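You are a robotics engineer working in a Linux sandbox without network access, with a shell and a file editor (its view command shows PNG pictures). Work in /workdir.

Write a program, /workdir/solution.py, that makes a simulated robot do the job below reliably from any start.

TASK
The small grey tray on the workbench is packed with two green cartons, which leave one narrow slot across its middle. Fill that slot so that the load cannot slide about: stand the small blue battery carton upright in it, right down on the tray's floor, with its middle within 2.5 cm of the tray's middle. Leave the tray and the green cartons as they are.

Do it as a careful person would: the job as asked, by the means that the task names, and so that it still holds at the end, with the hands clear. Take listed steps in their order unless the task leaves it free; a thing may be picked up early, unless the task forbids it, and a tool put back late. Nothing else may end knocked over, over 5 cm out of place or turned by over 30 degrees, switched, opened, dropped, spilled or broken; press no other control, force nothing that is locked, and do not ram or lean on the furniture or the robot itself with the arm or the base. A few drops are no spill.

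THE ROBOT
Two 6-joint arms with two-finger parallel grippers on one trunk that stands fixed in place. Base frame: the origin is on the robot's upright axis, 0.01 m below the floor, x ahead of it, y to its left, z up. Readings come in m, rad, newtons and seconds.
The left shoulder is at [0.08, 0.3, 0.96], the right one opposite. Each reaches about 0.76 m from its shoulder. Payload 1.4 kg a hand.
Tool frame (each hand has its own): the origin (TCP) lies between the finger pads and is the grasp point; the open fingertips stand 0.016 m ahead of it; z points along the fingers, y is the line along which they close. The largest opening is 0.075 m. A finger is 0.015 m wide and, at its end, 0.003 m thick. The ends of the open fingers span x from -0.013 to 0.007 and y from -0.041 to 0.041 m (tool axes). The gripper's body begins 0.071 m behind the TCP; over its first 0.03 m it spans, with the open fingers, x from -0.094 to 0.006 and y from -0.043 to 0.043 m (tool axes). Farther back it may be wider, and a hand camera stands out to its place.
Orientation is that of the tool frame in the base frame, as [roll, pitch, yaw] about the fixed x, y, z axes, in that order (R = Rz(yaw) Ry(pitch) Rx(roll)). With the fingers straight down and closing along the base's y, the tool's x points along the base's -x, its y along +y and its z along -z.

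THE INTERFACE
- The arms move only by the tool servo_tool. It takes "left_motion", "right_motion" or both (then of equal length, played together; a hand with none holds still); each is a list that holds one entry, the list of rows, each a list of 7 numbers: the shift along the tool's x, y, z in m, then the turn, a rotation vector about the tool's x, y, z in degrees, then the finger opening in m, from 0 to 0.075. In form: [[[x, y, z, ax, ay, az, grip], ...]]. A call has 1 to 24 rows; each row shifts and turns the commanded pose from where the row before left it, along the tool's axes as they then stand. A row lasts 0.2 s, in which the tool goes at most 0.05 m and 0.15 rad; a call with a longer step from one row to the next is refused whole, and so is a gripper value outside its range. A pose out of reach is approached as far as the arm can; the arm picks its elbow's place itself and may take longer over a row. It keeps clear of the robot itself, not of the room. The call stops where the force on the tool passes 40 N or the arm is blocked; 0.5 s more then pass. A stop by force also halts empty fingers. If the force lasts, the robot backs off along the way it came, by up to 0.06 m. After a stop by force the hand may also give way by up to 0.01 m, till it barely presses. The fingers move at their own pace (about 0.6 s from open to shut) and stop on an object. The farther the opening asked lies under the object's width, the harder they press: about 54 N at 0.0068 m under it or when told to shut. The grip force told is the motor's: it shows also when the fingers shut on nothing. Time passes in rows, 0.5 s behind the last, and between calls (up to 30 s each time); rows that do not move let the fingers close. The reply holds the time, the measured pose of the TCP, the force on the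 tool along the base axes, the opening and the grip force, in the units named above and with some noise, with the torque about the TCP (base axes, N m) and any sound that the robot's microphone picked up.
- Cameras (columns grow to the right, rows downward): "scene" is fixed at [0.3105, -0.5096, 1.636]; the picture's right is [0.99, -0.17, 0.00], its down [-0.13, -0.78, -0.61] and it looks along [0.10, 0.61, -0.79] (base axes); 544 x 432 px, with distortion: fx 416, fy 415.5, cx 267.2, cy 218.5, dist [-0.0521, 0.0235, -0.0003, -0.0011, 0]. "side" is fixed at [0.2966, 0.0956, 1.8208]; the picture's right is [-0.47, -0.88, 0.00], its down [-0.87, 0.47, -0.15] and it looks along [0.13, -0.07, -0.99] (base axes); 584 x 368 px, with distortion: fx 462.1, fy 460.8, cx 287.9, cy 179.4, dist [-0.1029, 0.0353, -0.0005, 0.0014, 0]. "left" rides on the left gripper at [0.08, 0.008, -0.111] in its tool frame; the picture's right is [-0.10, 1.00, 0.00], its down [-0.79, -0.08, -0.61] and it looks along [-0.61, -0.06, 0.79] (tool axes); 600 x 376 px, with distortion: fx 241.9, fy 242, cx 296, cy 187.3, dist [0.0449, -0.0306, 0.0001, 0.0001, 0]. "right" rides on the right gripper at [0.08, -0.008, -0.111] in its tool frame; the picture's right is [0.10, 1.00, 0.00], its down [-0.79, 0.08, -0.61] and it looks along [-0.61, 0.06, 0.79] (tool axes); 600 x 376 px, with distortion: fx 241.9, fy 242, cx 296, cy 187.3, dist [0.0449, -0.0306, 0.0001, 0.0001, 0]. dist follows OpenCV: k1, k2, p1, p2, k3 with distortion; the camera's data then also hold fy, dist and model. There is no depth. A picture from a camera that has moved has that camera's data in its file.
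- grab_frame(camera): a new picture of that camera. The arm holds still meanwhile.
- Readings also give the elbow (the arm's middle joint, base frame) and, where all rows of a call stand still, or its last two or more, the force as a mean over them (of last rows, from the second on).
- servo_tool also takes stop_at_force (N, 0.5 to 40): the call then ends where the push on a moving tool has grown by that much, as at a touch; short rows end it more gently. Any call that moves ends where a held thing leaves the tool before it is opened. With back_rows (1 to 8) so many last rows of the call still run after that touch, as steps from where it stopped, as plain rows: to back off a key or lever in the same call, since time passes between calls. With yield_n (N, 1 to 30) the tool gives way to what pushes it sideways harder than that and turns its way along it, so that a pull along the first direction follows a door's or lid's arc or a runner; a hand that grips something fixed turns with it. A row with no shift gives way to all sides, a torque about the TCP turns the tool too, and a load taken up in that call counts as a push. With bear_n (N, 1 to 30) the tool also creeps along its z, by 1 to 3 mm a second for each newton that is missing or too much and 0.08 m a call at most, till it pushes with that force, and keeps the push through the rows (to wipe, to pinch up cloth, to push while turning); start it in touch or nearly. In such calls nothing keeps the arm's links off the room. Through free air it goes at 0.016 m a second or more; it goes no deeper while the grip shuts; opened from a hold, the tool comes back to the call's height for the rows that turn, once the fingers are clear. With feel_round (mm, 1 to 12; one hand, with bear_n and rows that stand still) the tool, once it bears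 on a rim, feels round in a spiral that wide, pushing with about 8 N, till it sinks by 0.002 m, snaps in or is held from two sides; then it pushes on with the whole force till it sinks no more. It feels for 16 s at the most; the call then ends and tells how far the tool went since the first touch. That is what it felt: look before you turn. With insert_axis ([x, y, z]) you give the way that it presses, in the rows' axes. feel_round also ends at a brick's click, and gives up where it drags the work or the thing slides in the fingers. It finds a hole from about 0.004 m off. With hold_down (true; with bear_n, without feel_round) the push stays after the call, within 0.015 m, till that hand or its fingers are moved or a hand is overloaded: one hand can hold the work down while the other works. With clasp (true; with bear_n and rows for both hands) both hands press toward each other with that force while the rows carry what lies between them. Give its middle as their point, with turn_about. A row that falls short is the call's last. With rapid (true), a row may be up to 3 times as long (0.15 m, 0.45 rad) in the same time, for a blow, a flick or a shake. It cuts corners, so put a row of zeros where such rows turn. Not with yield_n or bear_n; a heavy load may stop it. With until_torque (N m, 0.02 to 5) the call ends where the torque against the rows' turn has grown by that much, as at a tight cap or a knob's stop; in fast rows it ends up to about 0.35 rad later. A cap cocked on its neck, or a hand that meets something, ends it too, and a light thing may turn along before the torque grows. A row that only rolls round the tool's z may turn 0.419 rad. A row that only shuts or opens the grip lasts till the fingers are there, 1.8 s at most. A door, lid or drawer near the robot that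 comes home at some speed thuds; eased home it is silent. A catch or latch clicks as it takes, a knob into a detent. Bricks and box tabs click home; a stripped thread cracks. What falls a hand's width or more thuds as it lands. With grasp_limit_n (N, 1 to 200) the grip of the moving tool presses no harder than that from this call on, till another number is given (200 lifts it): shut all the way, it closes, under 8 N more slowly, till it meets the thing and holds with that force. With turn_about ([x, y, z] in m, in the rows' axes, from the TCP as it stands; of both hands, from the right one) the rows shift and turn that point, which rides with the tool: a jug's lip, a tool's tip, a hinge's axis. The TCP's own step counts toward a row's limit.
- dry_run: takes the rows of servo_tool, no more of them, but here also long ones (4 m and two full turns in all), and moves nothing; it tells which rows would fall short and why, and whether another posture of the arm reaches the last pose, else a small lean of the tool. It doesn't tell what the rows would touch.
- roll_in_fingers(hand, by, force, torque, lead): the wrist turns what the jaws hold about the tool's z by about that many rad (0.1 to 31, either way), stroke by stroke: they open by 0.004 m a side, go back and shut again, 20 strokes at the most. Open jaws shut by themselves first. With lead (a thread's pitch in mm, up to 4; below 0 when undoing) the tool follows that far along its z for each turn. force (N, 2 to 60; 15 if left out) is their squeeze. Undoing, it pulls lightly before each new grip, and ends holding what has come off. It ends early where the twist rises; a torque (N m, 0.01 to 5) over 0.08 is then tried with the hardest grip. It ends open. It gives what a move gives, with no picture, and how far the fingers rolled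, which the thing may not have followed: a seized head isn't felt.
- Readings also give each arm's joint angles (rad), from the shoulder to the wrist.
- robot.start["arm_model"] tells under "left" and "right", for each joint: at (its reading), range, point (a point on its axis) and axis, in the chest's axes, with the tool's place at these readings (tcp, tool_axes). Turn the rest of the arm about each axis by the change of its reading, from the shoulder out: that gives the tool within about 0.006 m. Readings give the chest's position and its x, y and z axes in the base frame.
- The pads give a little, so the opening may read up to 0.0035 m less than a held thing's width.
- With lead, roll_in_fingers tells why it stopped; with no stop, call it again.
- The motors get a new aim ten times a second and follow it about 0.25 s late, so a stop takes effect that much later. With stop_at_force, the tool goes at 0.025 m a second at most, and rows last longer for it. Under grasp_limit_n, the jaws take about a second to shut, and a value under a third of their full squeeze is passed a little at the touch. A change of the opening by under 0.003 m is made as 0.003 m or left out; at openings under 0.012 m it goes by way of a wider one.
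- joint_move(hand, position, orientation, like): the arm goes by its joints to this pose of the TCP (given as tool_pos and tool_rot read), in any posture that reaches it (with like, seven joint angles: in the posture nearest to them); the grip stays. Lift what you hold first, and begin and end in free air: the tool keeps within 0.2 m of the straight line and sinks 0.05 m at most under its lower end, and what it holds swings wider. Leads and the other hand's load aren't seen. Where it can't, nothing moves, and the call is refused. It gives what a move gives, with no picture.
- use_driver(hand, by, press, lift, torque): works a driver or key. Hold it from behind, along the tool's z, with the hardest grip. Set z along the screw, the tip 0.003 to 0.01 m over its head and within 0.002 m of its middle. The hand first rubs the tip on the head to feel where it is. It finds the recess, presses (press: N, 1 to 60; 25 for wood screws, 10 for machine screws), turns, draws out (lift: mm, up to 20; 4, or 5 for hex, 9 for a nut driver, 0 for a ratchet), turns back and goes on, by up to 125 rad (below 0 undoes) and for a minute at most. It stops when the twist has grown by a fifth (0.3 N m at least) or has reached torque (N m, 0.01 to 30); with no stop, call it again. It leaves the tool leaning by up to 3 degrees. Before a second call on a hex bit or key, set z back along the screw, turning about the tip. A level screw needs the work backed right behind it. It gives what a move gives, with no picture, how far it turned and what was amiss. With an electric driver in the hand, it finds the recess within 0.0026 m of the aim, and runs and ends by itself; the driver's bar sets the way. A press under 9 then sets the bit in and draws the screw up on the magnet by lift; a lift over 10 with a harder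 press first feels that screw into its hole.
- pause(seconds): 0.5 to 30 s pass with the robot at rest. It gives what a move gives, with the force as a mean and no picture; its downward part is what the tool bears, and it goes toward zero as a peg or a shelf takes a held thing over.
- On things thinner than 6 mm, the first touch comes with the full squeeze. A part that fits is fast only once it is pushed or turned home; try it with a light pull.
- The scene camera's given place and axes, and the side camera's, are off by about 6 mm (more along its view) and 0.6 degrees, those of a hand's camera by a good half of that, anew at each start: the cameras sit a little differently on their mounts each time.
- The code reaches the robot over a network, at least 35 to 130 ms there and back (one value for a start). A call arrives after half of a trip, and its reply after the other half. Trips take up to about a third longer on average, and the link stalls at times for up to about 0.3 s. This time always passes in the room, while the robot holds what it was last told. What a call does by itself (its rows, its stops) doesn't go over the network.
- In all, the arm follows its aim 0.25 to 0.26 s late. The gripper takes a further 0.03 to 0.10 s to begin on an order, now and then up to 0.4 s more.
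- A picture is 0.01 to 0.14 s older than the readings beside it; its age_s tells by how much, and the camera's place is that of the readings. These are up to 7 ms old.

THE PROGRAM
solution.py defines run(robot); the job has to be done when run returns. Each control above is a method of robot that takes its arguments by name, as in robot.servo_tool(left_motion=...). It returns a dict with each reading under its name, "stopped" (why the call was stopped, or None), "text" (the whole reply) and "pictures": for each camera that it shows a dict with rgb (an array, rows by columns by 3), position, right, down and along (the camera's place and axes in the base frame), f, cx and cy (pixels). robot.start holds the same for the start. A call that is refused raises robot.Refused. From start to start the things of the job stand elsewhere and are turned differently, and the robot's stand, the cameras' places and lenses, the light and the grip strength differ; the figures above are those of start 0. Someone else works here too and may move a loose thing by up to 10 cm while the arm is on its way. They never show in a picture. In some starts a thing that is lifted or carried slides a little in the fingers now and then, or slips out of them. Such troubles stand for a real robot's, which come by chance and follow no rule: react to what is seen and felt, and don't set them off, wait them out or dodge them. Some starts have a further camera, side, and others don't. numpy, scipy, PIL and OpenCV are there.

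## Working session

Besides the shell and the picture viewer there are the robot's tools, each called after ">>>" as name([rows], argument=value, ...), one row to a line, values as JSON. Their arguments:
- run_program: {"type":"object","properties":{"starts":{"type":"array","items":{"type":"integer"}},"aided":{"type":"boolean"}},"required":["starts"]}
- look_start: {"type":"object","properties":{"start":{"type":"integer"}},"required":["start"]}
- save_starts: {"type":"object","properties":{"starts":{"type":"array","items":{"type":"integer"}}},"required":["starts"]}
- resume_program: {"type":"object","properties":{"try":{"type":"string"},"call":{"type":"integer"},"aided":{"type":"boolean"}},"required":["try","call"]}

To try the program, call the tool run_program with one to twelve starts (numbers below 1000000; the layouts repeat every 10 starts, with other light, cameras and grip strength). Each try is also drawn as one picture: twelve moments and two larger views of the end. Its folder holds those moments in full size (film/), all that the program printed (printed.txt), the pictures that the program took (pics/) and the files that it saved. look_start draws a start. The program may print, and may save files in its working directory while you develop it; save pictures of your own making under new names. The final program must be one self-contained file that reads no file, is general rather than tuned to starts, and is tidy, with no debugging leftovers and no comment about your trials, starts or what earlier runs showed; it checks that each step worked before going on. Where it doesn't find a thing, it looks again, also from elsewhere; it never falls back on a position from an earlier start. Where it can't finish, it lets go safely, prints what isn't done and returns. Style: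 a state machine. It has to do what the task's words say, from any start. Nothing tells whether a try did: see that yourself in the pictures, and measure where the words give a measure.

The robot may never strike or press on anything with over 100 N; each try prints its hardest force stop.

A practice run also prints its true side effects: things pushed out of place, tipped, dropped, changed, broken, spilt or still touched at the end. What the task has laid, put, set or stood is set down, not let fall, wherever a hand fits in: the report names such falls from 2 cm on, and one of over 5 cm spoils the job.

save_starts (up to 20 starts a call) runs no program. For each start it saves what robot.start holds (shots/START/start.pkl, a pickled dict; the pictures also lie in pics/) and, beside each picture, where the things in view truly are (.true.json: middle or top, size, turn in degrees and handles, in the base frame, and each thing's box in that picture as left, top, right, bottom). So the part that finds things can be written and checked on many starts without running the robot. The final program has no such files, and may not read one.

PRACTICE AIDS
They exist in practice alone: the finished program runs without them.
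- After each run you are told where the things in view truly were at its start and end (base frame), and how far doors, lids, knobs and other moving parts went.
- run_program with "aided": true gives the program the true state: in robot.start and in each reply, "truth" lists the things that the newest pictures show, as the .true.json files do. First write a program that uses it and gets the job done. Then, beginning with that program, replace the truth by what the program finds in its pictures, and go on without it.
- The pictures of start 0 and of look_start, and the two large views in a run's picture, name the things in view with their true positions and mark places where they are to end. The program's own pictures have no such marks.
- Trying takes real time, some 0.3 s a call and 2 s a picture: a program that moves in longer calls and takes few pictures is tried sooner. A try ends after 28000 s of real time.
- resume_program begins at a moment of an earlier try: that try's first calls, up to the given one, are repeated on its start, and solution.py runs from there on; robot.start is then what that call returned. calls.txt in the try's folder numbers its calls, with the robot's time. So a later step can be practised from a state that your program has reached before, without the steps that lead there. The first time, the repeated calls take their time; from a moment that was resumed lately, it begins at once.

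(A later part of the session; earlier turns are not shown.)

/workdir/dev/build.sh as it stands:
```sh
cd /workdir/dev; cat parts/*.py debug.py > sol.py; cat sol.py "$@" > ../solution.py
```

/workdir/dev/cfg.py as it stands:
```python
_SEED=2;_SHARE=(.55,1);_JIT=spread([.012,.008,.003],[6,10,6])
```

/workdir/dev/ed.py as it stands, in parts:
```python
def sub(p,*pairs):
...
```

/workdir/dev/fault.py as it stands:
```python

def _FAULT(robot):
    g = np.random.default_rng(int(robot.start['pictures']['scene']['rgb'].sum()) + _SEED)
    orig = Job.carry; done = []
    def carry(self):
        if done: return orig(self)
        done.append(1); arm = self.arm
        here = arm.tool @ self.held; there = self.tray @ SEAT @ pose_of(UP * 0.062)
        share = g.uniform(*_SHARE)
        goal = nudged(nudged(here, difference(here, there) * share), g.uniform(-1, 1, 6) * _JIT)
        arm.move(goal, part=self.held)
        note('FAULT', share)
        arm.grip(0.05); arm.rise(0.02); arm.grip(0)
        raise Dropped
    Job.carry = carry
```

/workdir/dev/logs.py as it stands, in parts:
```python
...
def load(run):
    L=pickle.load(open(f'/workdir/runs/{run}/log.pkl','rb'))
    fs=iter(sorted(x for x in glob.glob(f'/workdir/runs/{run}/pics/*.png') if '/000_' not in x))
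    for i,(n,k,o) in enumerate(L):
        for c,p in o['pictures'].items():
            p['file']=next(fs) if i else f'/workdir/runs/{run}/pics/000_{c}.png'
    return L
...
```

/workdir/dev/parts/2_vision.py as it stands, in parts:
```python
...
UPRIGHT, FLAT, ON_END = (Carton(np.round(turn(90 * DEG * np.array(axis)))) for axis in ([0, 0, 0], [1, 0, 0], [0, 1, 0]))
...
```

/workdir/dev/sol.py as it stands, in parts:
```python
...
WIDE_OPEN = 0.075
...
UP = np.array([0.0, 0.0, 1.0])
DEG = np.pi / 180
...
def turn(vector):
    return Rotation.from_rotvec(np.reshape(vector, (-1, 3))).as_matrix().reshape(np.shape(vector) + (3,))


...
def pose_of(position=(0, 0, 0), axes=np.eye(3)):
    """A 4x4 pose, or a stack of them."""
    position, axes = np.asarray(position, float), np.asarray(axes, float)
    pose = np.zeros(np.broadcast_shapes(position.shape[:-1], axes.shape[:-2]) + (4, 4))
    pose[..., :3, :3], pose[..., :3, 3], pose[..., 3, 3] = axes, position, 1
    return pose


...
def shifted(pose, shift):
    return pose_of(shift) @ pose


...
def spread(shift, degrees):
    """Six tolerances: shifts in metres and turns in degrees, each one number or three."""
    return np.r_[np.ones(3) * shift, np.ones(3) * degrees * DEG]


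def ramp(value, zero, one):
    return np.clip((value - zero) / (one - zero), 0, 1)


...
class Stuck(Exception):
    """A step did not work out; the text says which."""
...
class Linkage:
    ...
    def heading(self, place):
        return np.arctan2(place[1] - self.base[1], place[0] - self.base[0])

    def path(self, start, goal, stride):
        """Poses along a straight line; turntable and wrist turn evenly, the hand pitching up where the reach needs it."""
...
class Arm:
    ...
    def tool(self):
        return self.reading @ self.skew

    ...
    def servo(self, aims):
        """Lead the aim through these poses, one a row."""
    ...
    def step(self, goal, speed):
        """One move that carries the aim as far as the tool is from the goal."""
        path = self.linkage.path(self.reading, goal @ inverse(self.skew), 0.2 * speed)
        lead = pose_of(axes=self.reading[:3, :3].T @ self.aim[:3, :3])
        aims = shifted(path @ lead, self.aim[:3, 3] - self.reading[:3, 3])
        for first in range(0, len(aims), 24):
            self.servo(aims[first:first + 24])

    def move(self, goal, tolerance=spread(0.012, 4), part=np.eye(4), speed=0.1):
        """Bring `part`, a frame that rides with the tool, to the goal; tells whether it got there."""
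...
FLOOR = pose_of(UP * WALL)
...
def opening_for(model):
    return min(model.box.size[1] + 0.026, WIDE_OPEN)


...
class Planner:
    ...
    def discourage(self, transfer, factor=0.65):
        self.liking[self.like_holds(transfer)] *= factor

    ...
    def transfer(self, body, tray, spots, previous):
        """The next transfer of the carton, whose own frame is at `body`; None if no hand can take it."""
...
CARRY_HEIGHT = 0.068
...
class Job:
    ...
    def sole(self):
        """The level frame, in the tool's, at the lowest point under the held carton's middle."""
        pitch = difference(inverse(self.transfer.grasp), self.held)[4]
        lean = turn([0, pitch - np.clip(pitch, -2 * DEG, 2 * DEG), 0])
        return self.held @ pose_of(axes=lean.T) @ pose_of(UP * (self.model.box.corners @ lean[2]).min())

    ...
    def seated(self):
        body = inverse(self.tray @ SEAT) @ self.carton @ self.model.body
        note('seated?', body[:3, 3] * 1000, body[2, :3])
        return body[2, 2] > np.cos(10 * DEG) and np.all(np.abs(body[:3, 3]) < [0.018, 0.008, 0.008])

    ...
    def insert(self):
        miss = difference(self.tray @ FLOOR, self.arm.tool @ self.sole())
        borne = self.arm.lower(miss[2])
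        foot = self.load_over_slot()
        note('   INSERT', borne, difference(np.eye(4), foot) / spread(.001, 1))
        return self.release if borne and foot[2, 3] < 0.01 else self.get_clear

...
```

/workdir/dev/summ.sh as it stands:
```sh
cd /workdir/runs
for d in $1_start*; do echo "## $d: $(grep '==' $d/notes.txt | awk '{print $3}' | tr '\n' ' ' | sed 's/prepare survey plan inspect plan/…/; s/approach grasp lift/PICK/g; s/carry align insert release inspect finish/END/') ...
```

View /workdir/runs/015_start59/film.png

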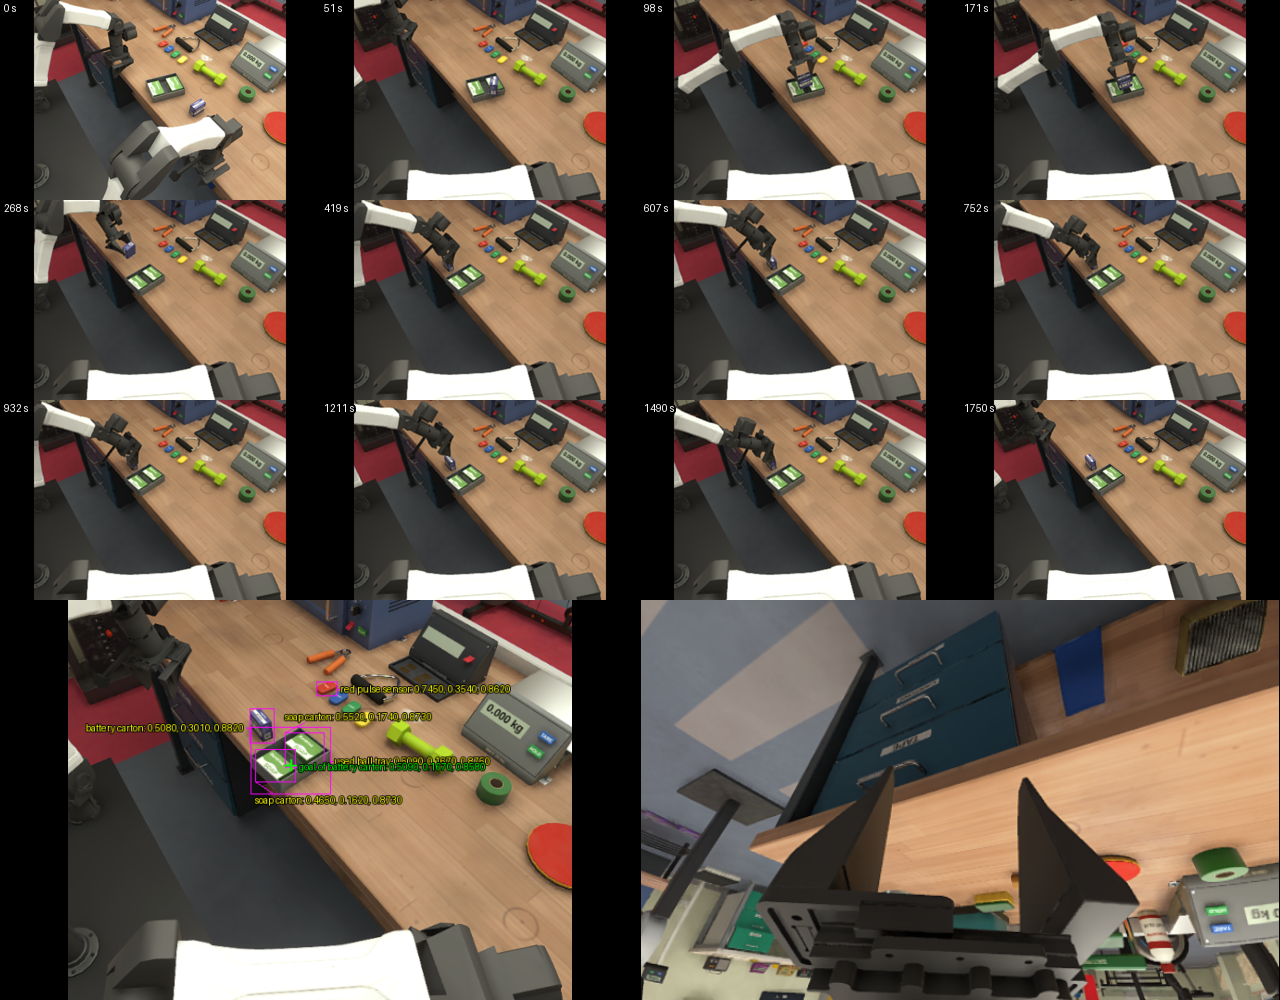

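```bash
cd /workdir/dev; cat > /tmp/a.py <<'E'
import pickle,numpy as np
np.set_printoptions(precision=3,suppress=True,linewidth=200)
L=pickle.load(open('/workdir/runs/015_start59/log.pkl','rb'))
for i in list(range(46,58))+list(range(226,240))+list(range(325,334)):
    n,k,o=L[i]
    rows=np.array(k['left_motion'][0]) if 'left_motion' in k else None
    print(i,n,None if rows is None else (len(rows),rows[:,:6].sum(0)),o.get('left_tool_pos'),np.degrees(o.get('left_tool_rot',0)).round(),o.get('left_joint angles'),o.get('left_force'),o.get('stopped'))
print(L[229][2]['text'])
print(L[0][2]['arm_model']['left']['range'])
E
python3 /tmp/a.py; sed -n 326,331p ../runs/015_start59/calls.txt | cut -c1-300
```

```text
46 grab_frame None None 0.0 None None None
47 servo_tool (24, array([ 0.018,  0.007, -0.019, 20.28 ,  5.977, 40.356])) [0.5539, 0.0456, 0.9837] [175.  40.  96.] [0.372, 1.035, 0.0, 0.323, 1.332, 1.019, -0.934] [4.5, -2.4, -0.9] None
48 servo_tool (11, array([ 0.009, -0.003, -0.008, 14.002, -2.181, 12.243])) [0.5435, 0.0544, 0.9841] [174.  41.  87.] [0.346, 1.049, 0.0, 0.288, 1.438, 0.934, -1.114] [-1.4, -0.3, -0.4] None
49 servo_tool (10, array([ 0.004,  0.009, -0.009, 11.583, -0.391,  9.152])) [0.5467, 0.0559, 0.9828] [171.  42.  81.] [0.335, 1.058, 0.0, 0.284, 1.447, 0.902, -1.213] [-1.8, 0.0, -0.7] None
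50 servo_tool (8, array([ 0.003,  0.007, -0.009, 10.804, -0.265,  4.096])) [0.5462, 0.0595, 0.9768] [170.  42.  78.] [0.325, 1.047, 0.0, 0.33, 1.445, 0.885, -1.278] [-4.9, 1.0, -2.9] None
51 servo_tool (6, array([-0.004,  0.005, -0.012,  9.555,  0.812,  1.944])) [0.5452, 0.0602, 0.9771] [170.  42.  77.] [0.323, 1.038, 0.0, 0.346, 1.445, 0.878, -1.299] [1.6, -2.7, -1.6] None
52 grab_frame None None 0.0 None None None
53 servo_tool (10, array([ 0.02 ,  0.019, -0.01 ,  6.717,  5.56 ,  2.618])) [0.5417, 0.0617, 0.9695] [172.  42.  78.] [0.323, 1.033, 0.0, 0.382, 1.445, 0.878, -1.307] [1.7, -2.3, -2.2] None
54 servo_tool (10, array([ 0.017,  0.021, -0.015,  5.362,  5.237,  3.153])) [0.5385, 0.0644, 0.9662] [173.  41.  78.] [0.319, 1.021, 0.0, 0.415, 1.443, 0.878, -1.319] [4.1, -3.0, -1.3] None
55 servo_tool (9, array([ 0.011,  0.027, -0.016,  4.509,  5.01 ,  3.303])) [0.5471, 0.0643, 0.9775] [168.  41.  75.] [0.318, 1.03, 0.0, 0.358, 1.445, 0.887, -1.33] [-2.9, 0.3, -2.5] None
56 servo_tool (9, array([ 0.018,  0.016, -0.007,  6.882,  4.949,  1.148])) [0.546, 0.0726, 0.9672] [169.  39.  74.] [0.312, 1.019, 0.0, 0.405, 1.447, 0.916, -1.374] [-4.1, -0.1, -3.4] None
57 grab_frame None None 0.0 None None None
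226 grab_frame None None 0.0 None None None
227 servo_tool (3, array([-0.   ,  0.004,  0.004, -0.234, -0.917,  1.632])) [0.5652, 0.0784, 0.9526] [164.  38.  67.] [0.288, 1.096, 0.0, 0.328, 1.445, 0.899, -1.489] [-7.9, 1.0, 0.5] None
228 grab_frame None None 0.0 None None None
229 servo_tool (3, array([-0.019,  0.007, -0.022,  0.   , -0.   , -0.   ])) [0.5672, 0.0763, 0.9538] [163.  38.  66.] [0.29, 1.105, 0.0, 0.307, 1.443, 0.897, -1.491] [5.6, -2.0, 1.5] None
230 servo_tool (3, array([-0.018,  0.007, -0.021, -0.   , -0.   , -0.   ])) [0.5667, 0.0758, 0.9534] [163.  38.  66.] [0.291, 1.107, 0.0, 0.305, 1.447, 0.897, -1.492] [-3.1, 0.6, -0.6] None
231 servo_tool (15, array([  0.121,  -0.048,  -0.117, -20.612,   6.912, -37.617])) [0.4748, 0.2461, 0.9518] [180.  35. 119.] [0.009, 0.351, 0.0, 1.559, 0.901, 1.054, -0.972] [7.0, 1.0, 0.0] None
232 servo_tool (3, array([-0.012,  0.019,  0.01 , -3.483, -5.052,  2.38 ])) [0.4984, 0.2426, 0.9546] [174.  39. 115.] [0.007, 0.351, 0.0, 1.58, 0.77, 1.03, -0.96] [6.3, 0.5, 0.8] None
233 servo_tool (1, array([ 0.006, -0.001,  0.007,  0.   ,  0.   , -0.   ])) [0.4998, 0.2426, 0.9521] [173.  40. 115.] [0.002, 0.346, 0.0, 1.604, 0.735, 1.019, -0.951] [4.8, 1.2, 4.6] None
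234 servo_tool (3, array([ 0.009, -0.001,  0.011,  0.   ,  0.   ,  0.   ])) [0.4996, 0.2414, 0.9509] [173.  41. 115.] [-0.003, 0.332, 0.0, 1.637, 0.695, 1.0, -0.942] [2.8, 1.5, 8.5] None
235 servo_tool (3, array([ 0.009, -0.001,  0.011, -0.   ,  0.   , -0.   ])) [0.5053, 0.2376, 0.9492] [172.  43. 114.] [-0.007, 0.333, 0.0, 1.662, 0.635, 0.967, -0.939] [2.0, 2.0, 10.7] None
236 servo_tool (4, array([-0.016,  0.002, -0.019, -0.   ,  0.   ,  0.   ])) [0.5017, 0.2412, 0.9511] [173.  42. 115.] [-0.003, 0.335, 0.0, 1.634, 0.689, 0.995, -0.944] [-5.1, -0.6, -0.6] None
237 servo_tool (1, array([0., 0., 0., 0., 0., 0.])) [0.5013, 0.2433, 0.9495] [173.  41. 115.] [-0.003, 0.339, 0.0, 1.63, 0.698, 1.007, -0.953] [-1.5, 0.7, 0.2] None
238 servo_tool (3, array([-0.019,  0.002, -0.023,  0.   ,  0.   ,  0.   ])) [0.4993, 0.2419, 0.9692] [174.  40. 116.] [0.002, 0.339, 0.0, 1.546, 0.801, 1.014, -0.951] [-2.0, 0.3, -3.0] None
239 servo_tool (5, array([-0.014,  0.003, -0.051,  0.   , -0.   ,  0.   ])) [0.4886, 0.2623, 1.0162] [174.  39. 116.] [-0.049, 0.312, 0.0, 1.386, 1.021, 1.0, -1.004] [-1.8, -0.9, -2.1] None
325 grab_frame None None 0.0 None None None
326 servo_tool (24, array([-0.034, -0.098,  0.023, 29.616, -1.125, 51.7  ])) [0.5307, 0.1945, 0.9872] [172.  35. 138.] [0.201, 0.415, 0.0, 1.365, 0.761, 1.401, -0.442] [-8.4, 1.5, -5.5] None
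327 servo_tool (24, array([-0.088, -0.016,  0.058, 38.008, -4.017, 42.001])) [0.5626, 0.1213, 0.9862] [174.  33. 100.] [0.267, 1.005, 0.0, 0.323, 1.44, 1.114, -1.007] [-5.1, 1.1, -2.9] None
328 servo_tool (3, array([-0.016,  0.003, -0.025,  0.   , -0.   ,  0.   ])) [0.564, 0.1175, 0.9934] [173.  34.  99.] [0.272, 1.009, 0.0, 0.295, 1.443, 1.11, -1.009] [-4.7, 1.4, -1.1] None
329 servo_tool (2, array([-0.012,  0.002, -0.019, -0.   ,  0.   , -0.   ])) [0.5654, 0.1171, 0.9977] [171.  34.  98.] [0.272, 1.009, 0.0, 0.278, 1.445, 1.11, -1.012] [1.2, -0.7, -2.0] None
330 servo_tool (17, array([-0.035,  0.004,  0.041, 23.009, -5.184, 17.518])) [0.5617, 0.1018, 0.9864] [171.  36.  89.] [0.281, 1.021, 0.0, 0.309, 1.445, 1.03, -1.152] [3.0, -0.3, -0.8] None
331 servo_tool (13, array([-0.027,  0.011,  0.025, 19.008, -3.962,  9.267])) [0.5489, 0.092, 0.9696] [173.  38.  85.] [0.288, 1.009, 0.0, 0.405, 1.445, 0.96, -1.25] [-8.9, 1.0, -5.4] None
332 servo_tool (9, array([-0.027,  0.025,  0.005, 13.625, -1.822,  5.604])) [0.5531, 0.0903, 0.9741] [172.  38.  83.] [0.286, 1.018, 0.0, 0.374, 1.447, 0.956, -1.258] [-6.7, 1.2, -3.8] None
333 servo_tool (9, array([-0.023,  0.02 ,  0.008, 14.577, -1.457,  4.375])) [0.5483, 0.0893, 0.9697] [173.  38.  84.] [0.29, 1.011, 0.0, 0.403, 1.447, 0.955, -1.258] [-7.9, 0.9, -4.7] None
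time: 207.1
left_tool_pos: [0.5672, 0.0763, 0.9538]
left_tool_rot: [2.841, 0.669, 1.155]
left_force: [5.6, -2.0, 1.5]
left_moment: [-0.12, -0.25, 0.09]
left_width: 0.0597
left_grip_force: 16.7
left_joint angles: [0.29, 1.105, 0.0, 0.307, 1.443, 0.897, -1.491]
left_elbow: [0.305, 0.2271, 1.0789]
left hand out of reach, approached as far as the arm can: row 1 (row 1: joint 4 at its end (1 is at the shoulder); short by 0.005 m and 0.0 rad)
right_tool_pos: [0.3197, -0.4402, 0.997]
right_tool_rot: [-3.117, 0.276, 2.648]
right_force: [-2.9, 2.2, -2.3]
right_moment: [-0.07, -0.03, -0.07]
right_width: 0.0747
right_grip_force: 0.0
right_joint angles: [-0.48, 0.0, 0.0, 1.745, 1.119, 1.599, 0.012]
right_elbow: [0.078, -0.3089, 1.224]
left joints allow a turn about the tool's z of: [0.524, 0.0]
chest position: [0.0, 0.0, 0.96]
chest axes: [[1.0, 0.0, 0.0], [0.0, 1.0, 0.0], [0.0, 0.0, 1.0]]
[[-2.58309, 3.01942], [-1.53589, 2.05949], [0.0, 0.0], [0.03491, 3.05433], [-1.53589, 1.53589], [0.03491, 3.10669], [-2.05949, 2.05949]]
326 367.1 s servo_tool
327 371.7 s servo_tool
328 372.7 s servo_tool
329 373.5 s servo_tool
330 377.2 s servo_tool
331 381.1 s servo_tool
```

```bash
cd /workdir/dev; cat ed.py; cat > /tmp/e.py <<'E'
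import sys; sys.path.insert(0,'/workdir/dev')
from ed import sub
sub(4, """        placing[:2] *= from_above[:2]
""", """        placing[:2] *= from_above[:2] & self.by_the_faces
""",
"""        self.openings = np.array([opening_for(model) for model in self.models])
""", """        self.openings = np.array([opening_for(model) for model in self.models])
        self.by_the_faces = self.openings == opening_for(UPRIGHT)
""",
"np.where(self.openings < WIDE_OPEN, 1, 0.8)", "np.where(self.by_the_faces, 1, 0.8)")
sub(3, '''        """Lead the aim through these poses, one a row."""''', '''        """Lead the aim through these poses, one a row; tells whether the tool came along."""''',
"""            raise Stuck(reply["stopped"])
""", """            raise Stuck(reply["stopped"])
        return not fell_short
""",
"""            self.servo(aims[first:first + 24])
""", """            if not self.servo(aims[first:first + 24]):
                break
""",
"""        top = self.tool[2, 3] + height
        for _ in range(2):
            if self.tool[2, 3] < top - 0.012:
                self.step(shifted(self.tool, UP * (top - self.tool[2, 3])), 0.06)
""", """        \"\"\"Go straight up; where the reach ends before that height, pitch the hand up as well.\"\"\"
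        top = self.tool[2, 3] + height
        for pitch in np.array([0, 0, 10, 10]) * DEG:
            place, axes = self.tool[:3, 3], self.tool[:3, :3]
            if place[2] < top - (0.02 if pitch else 0.012):
                hinge = turn(self.linkage.heading(place) * UP)[:, 1]
                self.step(pose_of([*place[:2], top], turn(-pitch * hinge) @ axes), 0.06)
""")
sub(5, """        if self.passes > 6:
            self.planner.discourage(self.transfer)
            return self.set_down
        back = 0.025 * ramp(self.transfer.tilt / DEG, 45, 58)
        self.arm.move(self.tray @ FLOOR @ pose_of([-back, 0, CARRY_HEIGHT]), spread(0.006, 2), self.sole(), speed=0.08)
""", """        stop = self.tray @ FLOOR @ pose_of([-0.025 * ramp(self.transfer.tilt / DEG, 45, 58), 0, CARRY_HEIGHT])
        if self.passes > 5 or not self.arm.move(stop, spread(0.006, 2), self.sole(), speed=0.08):
            self.planner.discourage(self.transfer)
            return self.set_down
""",
"""        return self.inspect if self.seated() else self.seek_carton

    def finish""", """        if self.seated():
            return self.inspect
        return self.survey if self.transfer.into_slot else self.seek_carton

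    def finish""")
E
python3 /tmp/e.py; grep -c "== carry" ../runs/01[234]_*/notes.txt; grep -h "plan " ../runs/01[2345]_*/notes.txt | grep -E "end [01] " | awk '{print $6,$7,$8}' | sort | uniq -c
```

```text
def sub(p,*pairs):
    import glob
    p,=glob.glob('/workdir/dev/parts/%s_*.py'%p)
    s=open(p).read()
    for a,b in zip(pairs[::2],pairs[1::2]):
        assert a in s,(p,a)
        s=s.replace(a,b)
    open(p,'w').write(s)
../runs/012_start30/notes.txt:1
../runs/012_start35/notes.txt:2
../runs/012_start37/notes.txt:1
../runs/012_start39/notes.txt:2
../runs/013_start40/notes.txt:1
../runs/013_start41/notes.txt:1
../runs/013_start42/notes.txt:1
../runs/013_start43/notes.txt:1
../runs/013_start44/notes.txt:1
../runs/013_start45/notes.txt:1
../runs/013_start46/notes.txt:1
../runs/013_start47/notes.txt:1
../runs/013_start48/notes.txt:1
../runs/013_start49/notes.txt:1
../runs/014_start51/notes.txt:2
../runs/014_start52/notes.txt:2
../runs/014_start53/notes.txt:2
../runs/014_start55/notes.txt:2
../runs/014_start57/notes.txt:2
../runs/014_start58/notes.txt:2
     29 [30.0 60.0 55.0]
     95 [60.0 30.0 55.0]
```

```bash
cd /workdir/dev; sh build.sh fault.py cfg.py; python3 -c "import sys; sys.path.insert(0,'/workdir'); import solution"
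```

```text
(no output)
```

>>> run_program(starts=[59,65,61,67,68,69])

```text
start 59: the program ran to its end; ended at 153 s after 107 calls; force stops 0; side effects: none; picture: runs/016_start59/film.png
truly, at the start (base frame, m): battery carton middle [0.595, -0.1, 0.882], turned 1.0 degrees; used ball tray top [0.555, 0.075, 0.858], turned 165.0 degrees; soap carton middle [0.512, 0.086, 0.873], turned -105.0 degrees; used ball tray middle [0.555, 0.075, 0.875], turned 165.0 degrees; soap carton middle [0.598, 0.063, 0.873], turned -105.0 degrees; blue pulse sensor middle [0.746, 0.299, 0.862], turned -78.0 degrees; red pulse sensor middle [0.745, 0.354, 0.862], turned -90.0 degrees; green pulse sensor middle [0.747, 0.244, 0.862], turned -80.0 degrees; yellow pulse sensor middle [0.748, 0.189, 0.862], turned -77.0 degrees; red table tennis bat middle [0.82, -0.412, 0.865], turned -9.0 degrees; cable stirrup handle middle [0.879, 0.277, 0.87], turned -89.0 degrees; orange hand gripper handle middle [0.825, 0.424, 0.866], turned to -0.0 degrees (shut 0.0, open 24.0)
truly, at the end (base frame, m): battery carton middle [0.553, 0.077, 0.885], turned 77.0 degrees; used ball tray top [0.554, 0.075, 0.858], turned 166.0 degrees; soap carton middle [0.511, 0.086, 0.873], turned -104.0 degrees; used ball tray middle [0.554, 0.075, 0.875], turned 166.0 degrees; red pulse sensor middle [0.745, 0.354, 0.862], turned -90.0 degrees
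truly, parts that move: orange hand gripper handle turns from 0 (shut) to 24 (open) degrees: -0 at the start, -0 to -0 on the way, -0 at the end; bench scale hold key slides from 0 (shut) to 3 (open) mm: -0 at the start, -0 to -0 on the way, -0 at the end; bench scale tare key slides from 0 (shut) to 3 (open) mm: -0 at the start, -0 to -0 on the way, -0 at the end
Done: the battery carton stands in the slot.

start 65: the program ran to its end; ended at 160 s after 109 calls; force stops 0; side effects: none; picture: runs/016_start65/film.png
truly, at the start (base frame, m): battery carton middle [0.592, -0.042, 0.894], turned -2.0 degrees; used ball tray top [0.565, 0.192, 0.87], turned -49.0 degrees; soap carton middle [0.536, 0.225, 0.884], turned 41.0 degrees; used ball tray middle [0.565, 0.192, 0.886], turned -49.0 degrees; soap carton middle [0.594, 0.158, 0.884], turned 41.0 degrees; blue pulse sensor middle [0.762, 0.286, 0.873], turned -82.0 degrees; green pulse sensor middle [0.76, 0.231, 0.873], turned -83.0 degrees; red pulse sensor middle [0.764, 0.341, 0.873], turned -93.0 degrees; yellow pulse sensor middle [0.757, 0.176, 0.873], turned -80.0 degrees; red table tennis bat middle [0.795, -0.428, 0.877], turned -12.0 degrees; green tape roll middle [0.827, -0.182, 0.885], turned -92.0 degrees
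truly, at the end (base frame, m): battery carton middle [0.568, 0.194, 0.897], turned 41.0 degrees; used ball tray top [0.565, 0.192, 0.87], turned -49.0 degrees; soap carton middle [0.536, 0.225, 0.884], turned 41.0 degrees; used ball tray middle [0.565, 0.192, 0.886], turned -49.0 degrees; soap carton middle [0.594, 0.158, 0.884], turned 41.0 degrees
truly, parts that move: bench scale hold key slides from 0 (shut) to 3 (open) mm: -0 at the start, -0 to -0 on the way, -0 at the end; bench scale tare key slides from 0 (shut) to 3 (open) mm: -0 at the start, -0 to -0 on the way, -0 at the end; orange hand gripper handle turns from 0 (shut) to 24 (open) degrees: -0 at the start, -0 to -0 on the way, -0 at the end
Done: the battery carton stands in the slot.

start 61: the program ran to its end; ended at 375 s after 254 calls; force stops 0; side effects: none; picture: runs/016_start61/film.png
truly, at the start (base frame, m): battery carton middle [0.529, -0.105, 0.891], turned 3.0 degrees; used ball tray top [0.498, 0.067, 0.867], turned -22.0 degrees; soap carton middle [0.457, 0.084, 0.881], turned 68.0 degrees; used ball tray middle [0.498, 0.067, 0.883], turned -22.0 degrees; soap carton middle [0.539, 0.05, 0.881], turned 68.0 degrees; blue pulse sensor middle [0.696, 0.307, 0.87], turned -76.0 degrees; red pulse sensor middle [0.693, 0.362, 0.87], turned -88.0 degrees; green pulse sensor middle [0.699, 0.252, 0.87], turned -78.0 degrees; yellow pulse sensor middle [0.702, 0.197, 0.87], turned -75.0 degrees; cable stirrup handle middle [0.83, 0.29, 0.878], turned -87.0 degrees; orange hand gripper handle middle [0.77, 0.435, 0.874], turned to -0.0 degrees (shut 0.0, open 24.0); red table tennis bat middle [0.797, -0.401, 0.874], turned -7.0 degrees; orange hand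 gripper middle [0.785, 0.483, 0.874], turned -82.0 degrees; one kilo vinyl dumbbell middle [0.742, 0.034, 0.89], turned -79.0 degrees; green tape roll middle [0.808, -0.152, 0.882], turned -87.0 degrees
truly, at the end (base frame, m): battery carton middle [0.505, 0.077, 0.894], turned -112.0 degrees; used ball tray top [0.5, 0.068, 0.867], turned -22.0 degrees; soap carton middle [0.459, 0.085, 0.881], turned 68.0 degrees; red pulse sensor middle [0.693, 0.362, 0.87], turned -88.0 degrees; blue pulse sensor middle [0.696, 0.307, 0.87], turned -76.0 degrees; used ball tray middle [0.5, 0.068, 0.883], turned -22.0 degrees; green pulse sensor middle [0.699, 0.252, 0.87], turned -78.0 degrees
truly, parts that move: orange hand gripper handle turns from 0 (shut) to 24 (open) degrees: -0 at the start, -0 to -0 on the way, -0 at the end; bench scale hold key slides from 0 (shut) to 3 (open) mm: -0 at the start, -0 to -0 on the way, -0 at the end; bench scale tare key slides from 0 (shut) to 3 (open) mm: -0 at the start, -0 to -0 on the way, -0 at the end; bat press screw lever turns from 0 (shut) to 200 (open) degrees: 0 at the start, 0 to 0 on the way, 0 at the end
Done: the battery carton stands in the slot.

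start 67: the program ran to its end; ended at 320 s after 183 calls; force stops 0; side effects: none; picture: runs/016_start67/film.png
truly, at the start (base frame, m): battery carton middle [0.539, 0.076, 0.891], turned 7.0 degrees; used ball tray top [0.542, 0.249, 0.867], turned -152.0 degrees; soap carton middle [0.503, 0.229, 0.881], turned -62.0 degrees; used ball tray middle [0.542, 0.249, 0.883], turned -152.0 degrees; soap carton middle [0.581, 0.27, 0.881], turned -62.0 degrees; green pulse sensor middle [0.719, 0.344, 0.87], turned -74.0 degrees; yellow pulse sensor middle [0.726, 0.289, 0.87], turned -72.0 degrees; blue pulse sensor middle [0.713, 0.398, 0.87], turned -73.0 degrees; red pulse sensor middle [0.707, 0.453, 0.87], turned -84.0 degrees; one kilo vinyl dumbbell middle [0.774, 0.128, 0.89], turned -75.0 degrees; cable stirrup handle middle [0.848, 0.389, 0.878], turned -83.0 degrees; green tape roll middle [0.758, -0.065, 0.882], turned -83.0 degrees; orange hand gripper handle middle [0.78, 0.53, 0.874], turned to -0.0 degrees (shut 0.0, open 24.0)
truly, at the end (base frame, m): battery carton middle [0.543, 0.25, 0.894], turned 117.0 degrees; used ball tray top [0.541, 0.249, 0.867], turned -152.0 degrees; soap carton middle [0.502, 0.229, 0.881], turned -62.0 degrees; used ball tray middle [0.541, 0.249, 0.883], turned -152.0 degrees; soap carton middle [0.581, 0.27, 0.881], turned -62.0 degrees; red pulse sensor middle [0.707, 0.453, 0.87], turned -84.0 degrees; blue pulse sensor middle [0.713, 0.398, 0.87], turned -73.0 degrees; green pulse sensor middle [0.719, 0.344, 0.87], turned -74.0 degrees; yellow pulse sensor middle [0.726, 0.289, 0.87], turned -72.0 degrees
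truly, parts that move: orange hand gripper handle turns from 0 (shut) to 24 (open) degrees: -0 at the start, -0 to -0 on the way, -0 at the end; bench scale hold key slides from 0 (shut) to 3 (open) mm: -0 at the start, -0 to -0 on the way, -0 at the end
Done: the battery carton stands in the slot.

start 68: the program ran to its end; ended at 102 s after 83 calls; force stops 0; side effects: none; picture: runs/016_start68/film.png
truly, at the start (base frame, m): battery carton middle [0.538, 0.025, 0.882], turned 1.0 degrees; used ball tray top [0.568, 0.204, 0.857], turned -60.0 degrees; soap carton middle [0.546, 0.243, 0.872], turned 30.0 degrees; used ball tray middle [0.568, 0.204, 0.874], turned -60.0 degrees; soap carton middle [0.59, 0.165, 0.872], turned 30.0 degrees; blue pulse sensor middle [0.742, 0.331, 0.861], turned -78.0 degrees; green pulse sensor middle [0.743, 0.276, 0.861], turned -80.0 degrees; red pulse sensor middle [0.741, 0.386, 0.861], turned -90.0 degrees; yellow pulse sensor middle [0.744, 0.221, 0.861], turned -77.0 degrees; green tape roll middle [0.715, -0.135, 0.873], turned -89.0 degrees; red table tennis bat middle [0.817, -0.381, 0.865], turned -9.0 degrees; cable stirrup handle middle [0.875, 0.308, 0.869], turned -89.0 degrees
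truly, at the end (base frame, m): battery carton middle [0.577, 0.206, 0.885], turned 30.0 degrees; used ball tray top [0.571, 0.204, 0.857], turned -60.0 degrees; soap carton middle [0.549, 0.243, 0.872], turned 30.0 degrees; used ball tray middle [0.571, 0.204, 0.874], turned -60.0 degrees; soap carton middle [0.593, 0.166, 0.872], turned 29.0 degrees; red pulse sensor middle [0.741, 0.386, 0.861], turned -90.0 degrees; blue pulse sensor middle [0.742, 0.331, 0.861], turned -78.0 degrees
truly, parts that move: bench scale hold key slides from 0 (shut) to 3 (open) mm: -0 at the start, -0 to -0 on the way, -0 at the end; bench scale tare key slides from 0 (shut) to 3 (open) mm: -0 at the start, -0 to -0 on the way, -0 at the end; orange hand gripper handle turns from 0 (shut) to 24 (open) degrees: -0 at the start, -0 to -0 on the way, -0 at the end
Done: the battery carton stands in the slot.

start 69: the program ran to its end; ended at 409 s after 157 calls; force stops 0; side effects: pack tipped; pack was dropped, not set down; battery carton was let fall 8 cm into its place; picture: runs/016_start69/film.png
truly, at the start (base frame, m): battery carton middle [0.595, -0.1, 0.891], turned 1.0 degrees; used ball tray top [0.555, 0.075, 0.866], turned 165.0 degrees; soap carton middle [0.512, 0.086, 0.881], turned -105.0 degrees; used ball tray middle [0.555, 0.075, 0.883], turned 165.0 degrees; soap carton middle [0.598, 0.063, 0.881], turned -105.0 degrees; blue pulse sensor middle [0.746, 0.299, 0.87], turned -78.0 degrees; red pulse sensor middle [0.745, 0.354, 0.87], turned -90.0 degrees; green pulse sensor middle [0.747, 0.244, 0.87], turned -80.0 degrees; yellow pulse sensor middle [0.748, 0.189, 0.87], turned -77.0 degrees; red table tennis bat middle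 [0.82, -0.412, 0.874], turned -9.0 degrees; cable stirrup handle middle [0.879, 0.277, 0.878], turned -89.0 degrees; orange hand gripper handle middle [0.825, 0.424, 0.874], turned to -0.0 degrees (shut 0.0, open 24.0)
truly, at the end (base frame, m): battery carton middle [0.515, -0.014, 0.878], turned 23.0 degrees; used ball tray top [0.555, 0.075, 0.866], turned 165.0 degrees; soap carton middle [0.512, 0.086, 0.881], turned -105.0 degrees; used ball tray middle [0.555, 0.075, 0.883], turned 165.0 degrees; red pulse sensor middle [0.745, 0.354, 0.87], turned -90.0 degrees
truly, parts that move: orange hand gripper handle turns from 0 (shut) to 24 (open) degrees: -0 at the start, -0 to -0 on the way, -0 at the end; bench scale hold key slides from 0 (shut) to 3 (open) mm: -0 at the start, -0 to -0 on the way, -0 at the end; bench scale tare key slides from 0 (shut) to 3 (open) mm: -0 at the start, -0 to -0 on the way, -0 at the end
Not done: the battery carton is not seen standing in the slot; the step 'plan' came up too often.
```

```bash
cd /workdir/dev; sh summ.sh 016 | cut -c1-900; cut -c1-150 ../runs/016_start69/notes.txt | awk '$1>=20' | grep -v -e "skew" -e "seated" -e lower | head -120
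```

```text
## 016_start59: … PICK carry let_go seek_carton plan inspect seek_carton plan inspect plan approach grasp get_clear seek_carton plan inspect plan PICK carry align insert get_clear END  aligns 11
 30 DROPPED [0.575 0.020 1.001]
 45 STUCK the hand does not get to the carton
 81 STUCK the tray is not in sight
## 016_start61: … approach inspect plan inspect plan PICK carry let_go seek_carton plan PICK let_go seek_carton plan PICK set_down release seek_carton plan inspect plan PICK set_down let_go seek_carton plan inspect plan PICK carry let_go seek_carton plan inspect plan PICK set_down release seek_carton plan inspect plan PICK set_down let_go seek_carton plan inspect plan PICK let_go seek_carton plan inspect plan PICK set_down release seek_carton plan PICK END  aligns 5
 32 DROPPED [0.485 0.030 1.009]
 45 DROPPED [0.467 0.061 0.970]
102 DROPPED [0.493 -0.273 0.975]
119 DROPPED [0.516 -0.104 0.987]
166 DROPPED [0.492 -0.241 0.971]
183 DROPPED [0.498 -0.244 0.952]
248 SLID 0.66 0.84 [-0.3 0.0 1.6 -0.0 2.9 -0.0]
## 016_start65: … PICK carry let_go seek_carton plan inspect plan PICK set_down release seek_carton plan inspect plan PICK END  aligns 4
 38 DROPPED [0.576 0.111 1.004]
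## 016_start67: … PICK carry let_go seek_carton plan inspect plan inspect plan inspect plan approach inspect plan approach inspect plan inspect plan inspect plan PICK set_down release seek_carton plan inspect plan PICK set_down release seek_carton plan inspect plan PICK set_down release seek_carton plan inspect plan PICK END  aligns 6
 25 DROPPED [0.551 0.218 1.014]
## 016_start68: … approach inspect plan inspect plan PICK carry let_go seek_carton plan inspect plan PICK carry align get_clear END  aligns 11
 28 DROPPED [0.583 0.189 0.996]
## 016_start69: … approach inspect plan inspect plan PICK let_go seek_carton plan inspect plan PICK carry let_go seek_carton plan inspect plan inspect plan inspect plan inspect plan inspect plan inspect plan inspect plan inspect plan inspect plan inspect plan inspect plan inspect plan inspect plan inspect plan inspect plan inspect plan inspect plan inspect plan inspect plan inspect plan inspect plan inspect plan inspect plan inspect plan inspect plan inspect plan inspect plan inspect plan inspect plan inspect plan inspect plan inspect plan inspect plan inspect plan  aligns 0
 34 DROPPED [0.508 -0.116 0.962]
 49 DROPPED [0.523 -0.044 1.000]
 21 follow 0.97 [0.0 -5.0 4.6 -1.5 -0.4 -0.6]
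 21 == grasp
 26 follow 0.98 [-1.3 -2.0 0.6 0.0 1.1 -1.0]
 26 grasp miss [1.1 2.4 -1.4 -0.3 -1.5 0.8]
 29 follow 1.01 [0.3 -1.2 -0.6 -0.3 1.6 -1.5]
 29 grasp miss [-0.1 0.8 0.0 0.1 -0.9 2.1]
 32 follow 0.99 [0.1 0.9 -0.9 0.0 0.1 0.1]
 32 grasp miss [-0.2 -1.2 0.3 0.2 -0.0 0.2]
 33 == lift
 34 STOPPED stopped in row 6 (right hand): the held thing left the tool; the commanded pose is now the measured one
 34 DROPPED [0.508 -0.116 0.962]
 34 == let_go
 35 == seek_carton
 37 tray 1.05 [4.9 1.0 -3.0 -0.3 0.7 -0.5]
 37 carton 0.95 [508.1 -113.0 888.9] up [0.012 0.007 1.000] yaw 3.57
 37 carton 0.88 [507.9 -113.1 889.1] up [0.009 0.008 1.000] yaw 3.57
 37 == plan
 37 plan right 58.00 18.00 [60.0 30.0 55.0] value 0.341 end 0 [0.550 0.087 0.894] [-0.000 -0.000 1.000] 9
 37 == inspect
 39 tray 1.01 [3.0 -0.3 -2.1 0.1 -0.6 0.5]
 39 carton 0.99 [509.1 -113.3 887.1] up [0.020 -0.001 1.000] yaw 3.10
 39 carton 1.00 [508.3 -113.4 887.6] up [0.020 0.004 1.000] yaw 3.38
 39 == plan
 39 plan right 58.00 18.00 [60.0 30.0 55.0] value 0.313 end 0 [0.551 0.088 0.889] [0.000 0.000 1.000] 9
 39 == approach
 41 follow 0.99 [0.7 -6.0 4.9 -1.7 -0.6 -1.1]
 41 == grasp
 44 follow 0.99 [-1.4 -1.7 1.3 -0.3 0.7 -1.0]
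 44 grasp miss [2.7 2.0 -1.3 0.2 -0.9 0.9]
 45 == lift
 48 in hand 1.02 [-0.8 -0.3 -3.1 -0.5 -0.1 -0.1]
 48 == carry
 49 STOPPED stopped in row 12 (right hand): the held thing left the tool; the commanded pose is now the measured one
 49 DROPPED [0.523 -0.044 1.000]
 49 == let_go
 49 == seek_carton
 51 tray 0.77 [6.2 -2.6 -2.6 -0.7 0.2 -0.7]
 51 carton 0.83 [518.4 -3.5 875.4] up [0.033 -0.999 0.012] yaw 25.14
 51 carton 0.07 [525.4 -47.1 989.4] up [-0.110 -0.016 0.994] yaw 31.29
 51 carton 0.84 [518.3 -3.6 875.4] up [0.033 -0.999 0.013] yaw 25.30
 51 carton 0.75 [518.5 -3.5 875.3] up [0.035 -0.999 0.012] yaw 25.17
 51 == plan
 51 plan right 50.00 18.00 [60.0 55.0 30.0] value 0.010 end 451 [0.490 -0.120 0.892] [-1.000 0.000 0.000] 9
 51 == inspect
 53 tray 0.81 [0.8 0.6 -1.4 0.3 -1.5 2.1]
 53 carton 0.87 [518.2 -4.4 873.8] up [0.013 -1.000 -0.015] yaw 25.36
 53 carton 0.88 [518.3 -4.3 873.7] up [0.017 -1.000 -0.009] yaw 25.49
 53 == plan
 53 plan left 34.00 11.00 [55.0 60.0 30.0] value 0.003 end 620 [0.500 -0.060 0.872] [0.000 -1.000 0.000] 9
 54 == inspect
 56 tray 0.95 [17.4 11.6 14.9 3.3 0.4 -3.4]
 56 carton 0.18 [525.7 -71.5 858.1] up [-0.028 1.000 -0.002] yaw 114.91
 56 carton 1.06 [515.6 -22.8 882.2] up [-0.002 -1.000 0.018] yaw -65.97
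 56 == plan
 56 plan right 50.00 18.00 [60.0 55.0 30.0] value 0.012 end 343 [0.500 -0.180 0.897] [-1.000 0.000 0.000] 10
 57 == inspect
 59 tray 0.75 [-16.6 -9.3 -9.3 -0.3 0.1 3.0]
 59 carton 0.87 [517.9 -3.9 873.2] up [0.015 -1.000 -0.011] yaw 25.83
 59 carton 0.84 [517.4 -4.5 873.7] up [0.010 -1.000 -0.024] yaw 25.12
 59 == plan
 59 plan left 34.00 11.00 [55.0 60.0 30.0] value 0.003 end 620 [0.490 -0.060 0.872] [0.000 -1.000 0.000] 9
 60 == inspect
 62 tray 0.96 [17.3 8.3 9.9 0.1 -0.2 -3.0]
 62 carton 0.23 [532.6 -63.3 870.8] up [0.087 -0.957 0.277] yaw 37.93
 62 carton 1.04 [515.6 -22.3 883.2] up [0.005 -1.000 0.020] yaw -66.12
 62 == plan
 62 plan right 50.00 18.00 [60.0 55.0 30.0] value 0.009 end 343 [0.500 -0.180 0.897] [-1.000 0.000 0.000] 10
 63 == inspect
 65 tray 0.76 [16.3 8.8 -9.3 -0.1 -0.1 3.0]
 65 carton 0.86 [517.8 -4.4 873.3] up [0.017 -1.000 -0.016] yaw 25.62
 65 carton 0.87 [517.3 -4.7 873.6] up [0.014 -1.000 -0.013] yaw 25.67
 65 == plan
 65 plan left 34.00 11.00 [55.0 60.0 30.0] value 0.003 end 620 [0.490 -0.060 0.872] [0.000 -1.000 0.000] 9
 66 == inspect
 68 tray 0.96 [15.9 8.4 10.1 0.0 -0.0 -2.9]
 68 carton 0.21 [534.0 -63.8 870.4] up [0.075 -0.960 0.270] yaw 37.38
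 68 carton 1.05 [516.2 -22.0 883.1] up [-0.001 -1.000 0.015] yaw -65.90
 68 == plan
 68 plan right 50.00 18.00 [60.0 55.0 30.0] value 0.009 end 343 [0.500 -0.180 0.898] [-1.000 0.000 0.000] 10
 69 == inspect
 71 tray 0.75 [16.2 9.3 -10.8 0.0 -0.0 2.9]
 71 carton 0.86 [517.7 -4.0 872.8] up [0.014 -1.000 -0.015] yaw 25.65
 71 carton 0.85 [517.2 -4.4 873.1] up [0.011 -1.000 -0.014] yaw 25.45
 71 == plan
 71 plan left 34.00 11.00 [55.0 60.0 30.0] value 0.003 end 620 [0.500 -0.060 0.872] [0.000 -1.000 0.000] 9
 72 == inspect
 74 tray 0.96 [17.2 8.1 11.4 0.1 0.0 -2.9]
 74 carton 0.24 [532.1 -62.2 872.1] up [0.075 -0.959 0.275] yaw 37.60
 74 carton 1.03 [516.1 -23.6 883.2] up [0.003 -1.000 0.016] yaw -65.99
 74 == plan
 74 plan right 50.00 18.00 [60.0 55.0 30.0] value 0.013 end 343 [0.500 -0.180 0.898] [-1.000 0.000 0.000] 10
 75 == inspect
 77 tray 0.74 [-16.8 -8.7 -11.0 -0.0 -0.3 2.4]
 77 carton 0.87 [517.9 -4.2 873.8] up [0.020 -0.999 -0.028] yaw 24.99
 77 carton 0.87 [517.3 -4.5 874.2] up [0.017 -1.000 -0.022] yaw 25.19
 77 == plan
 77 plan left 34.00 11.00 [55.0 60.0 30.0] value 0.003 end 620 [0.490 -0.060 0.873] [0.000 -1.000 0.000] 9
 78 == inspect
 80 tray 0.96 [17.4 7.9 9.4 -0.0 0.1 -2.4]
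 80 carton 0.20 [532.9 -64.3 870.5] up [0.078 -0.961 0.267] yaw 38.65
 80 carton 1.05 [515.7 -22.1 883.4] up [-0.003 -1.000 0.017] yaw -66.25
 80 == plan
 80 plan right 50.00 18.00 [60.0 55.0 30.0] value 0.008 end 343 [0.500 -0.180 0.897] [-1.000 0.000 0.000] 10
 81 == inspect
 83 tray 0.73 [-15.5 -9.0 -9.3 -0.1 0.4 2.8]
 83 carton 0.86 [518.1 -4.8 873.0] up [0.017 -1.000 -0.015] yaw 25.70
 83 carton 0.86 [517.5 -5.2 873.4] up [0.014 -1.000 -0.016] yaw 25.45
 83 == plan
 83 plan left 34.00 11.00 [55.0 60.0 30.0] value 0.003 end 620 [0.500 -0.060 0.872] [0.000 -1.000 0.000] 9
 84 == inspect
 86 tray 0.97 [15.4 8.2 10.5 -0.0 -0.1 -2.8]
 86 carton 0.23 [533.0 -63.4 871.2] up [0.080 -0.959 0.273] yaw 38.39
 86 carton 0.98 [515.9 -23.1 883.2] up [-0.003 -1.000 0.017] yaw -65.85
 86 == plan
 86 plan right 50.00 18.00 [60.0 55.0 30.0] value 0.011 end 343 [0.500 -0.180 0.898] [-1.000 0.000 0.000] 10
 87 == inspect
 89 tray 0.77 [15.7 9.0 -10.0 -0.0 0.0 3.1]
 89 carton 0.83 [517.9 -4.5 873.6] up [0.017 -0.999 -0.028] yaw 24.91
 89 carton 0.83 [517.6 -4.6 873.8] up [0.016 -1.000 -0.015] yaw 25.46
 89 carton 0.85 [517.8 -4.5 873.6] up [0.017 -1.000 -0.016] yaw 25.59
```

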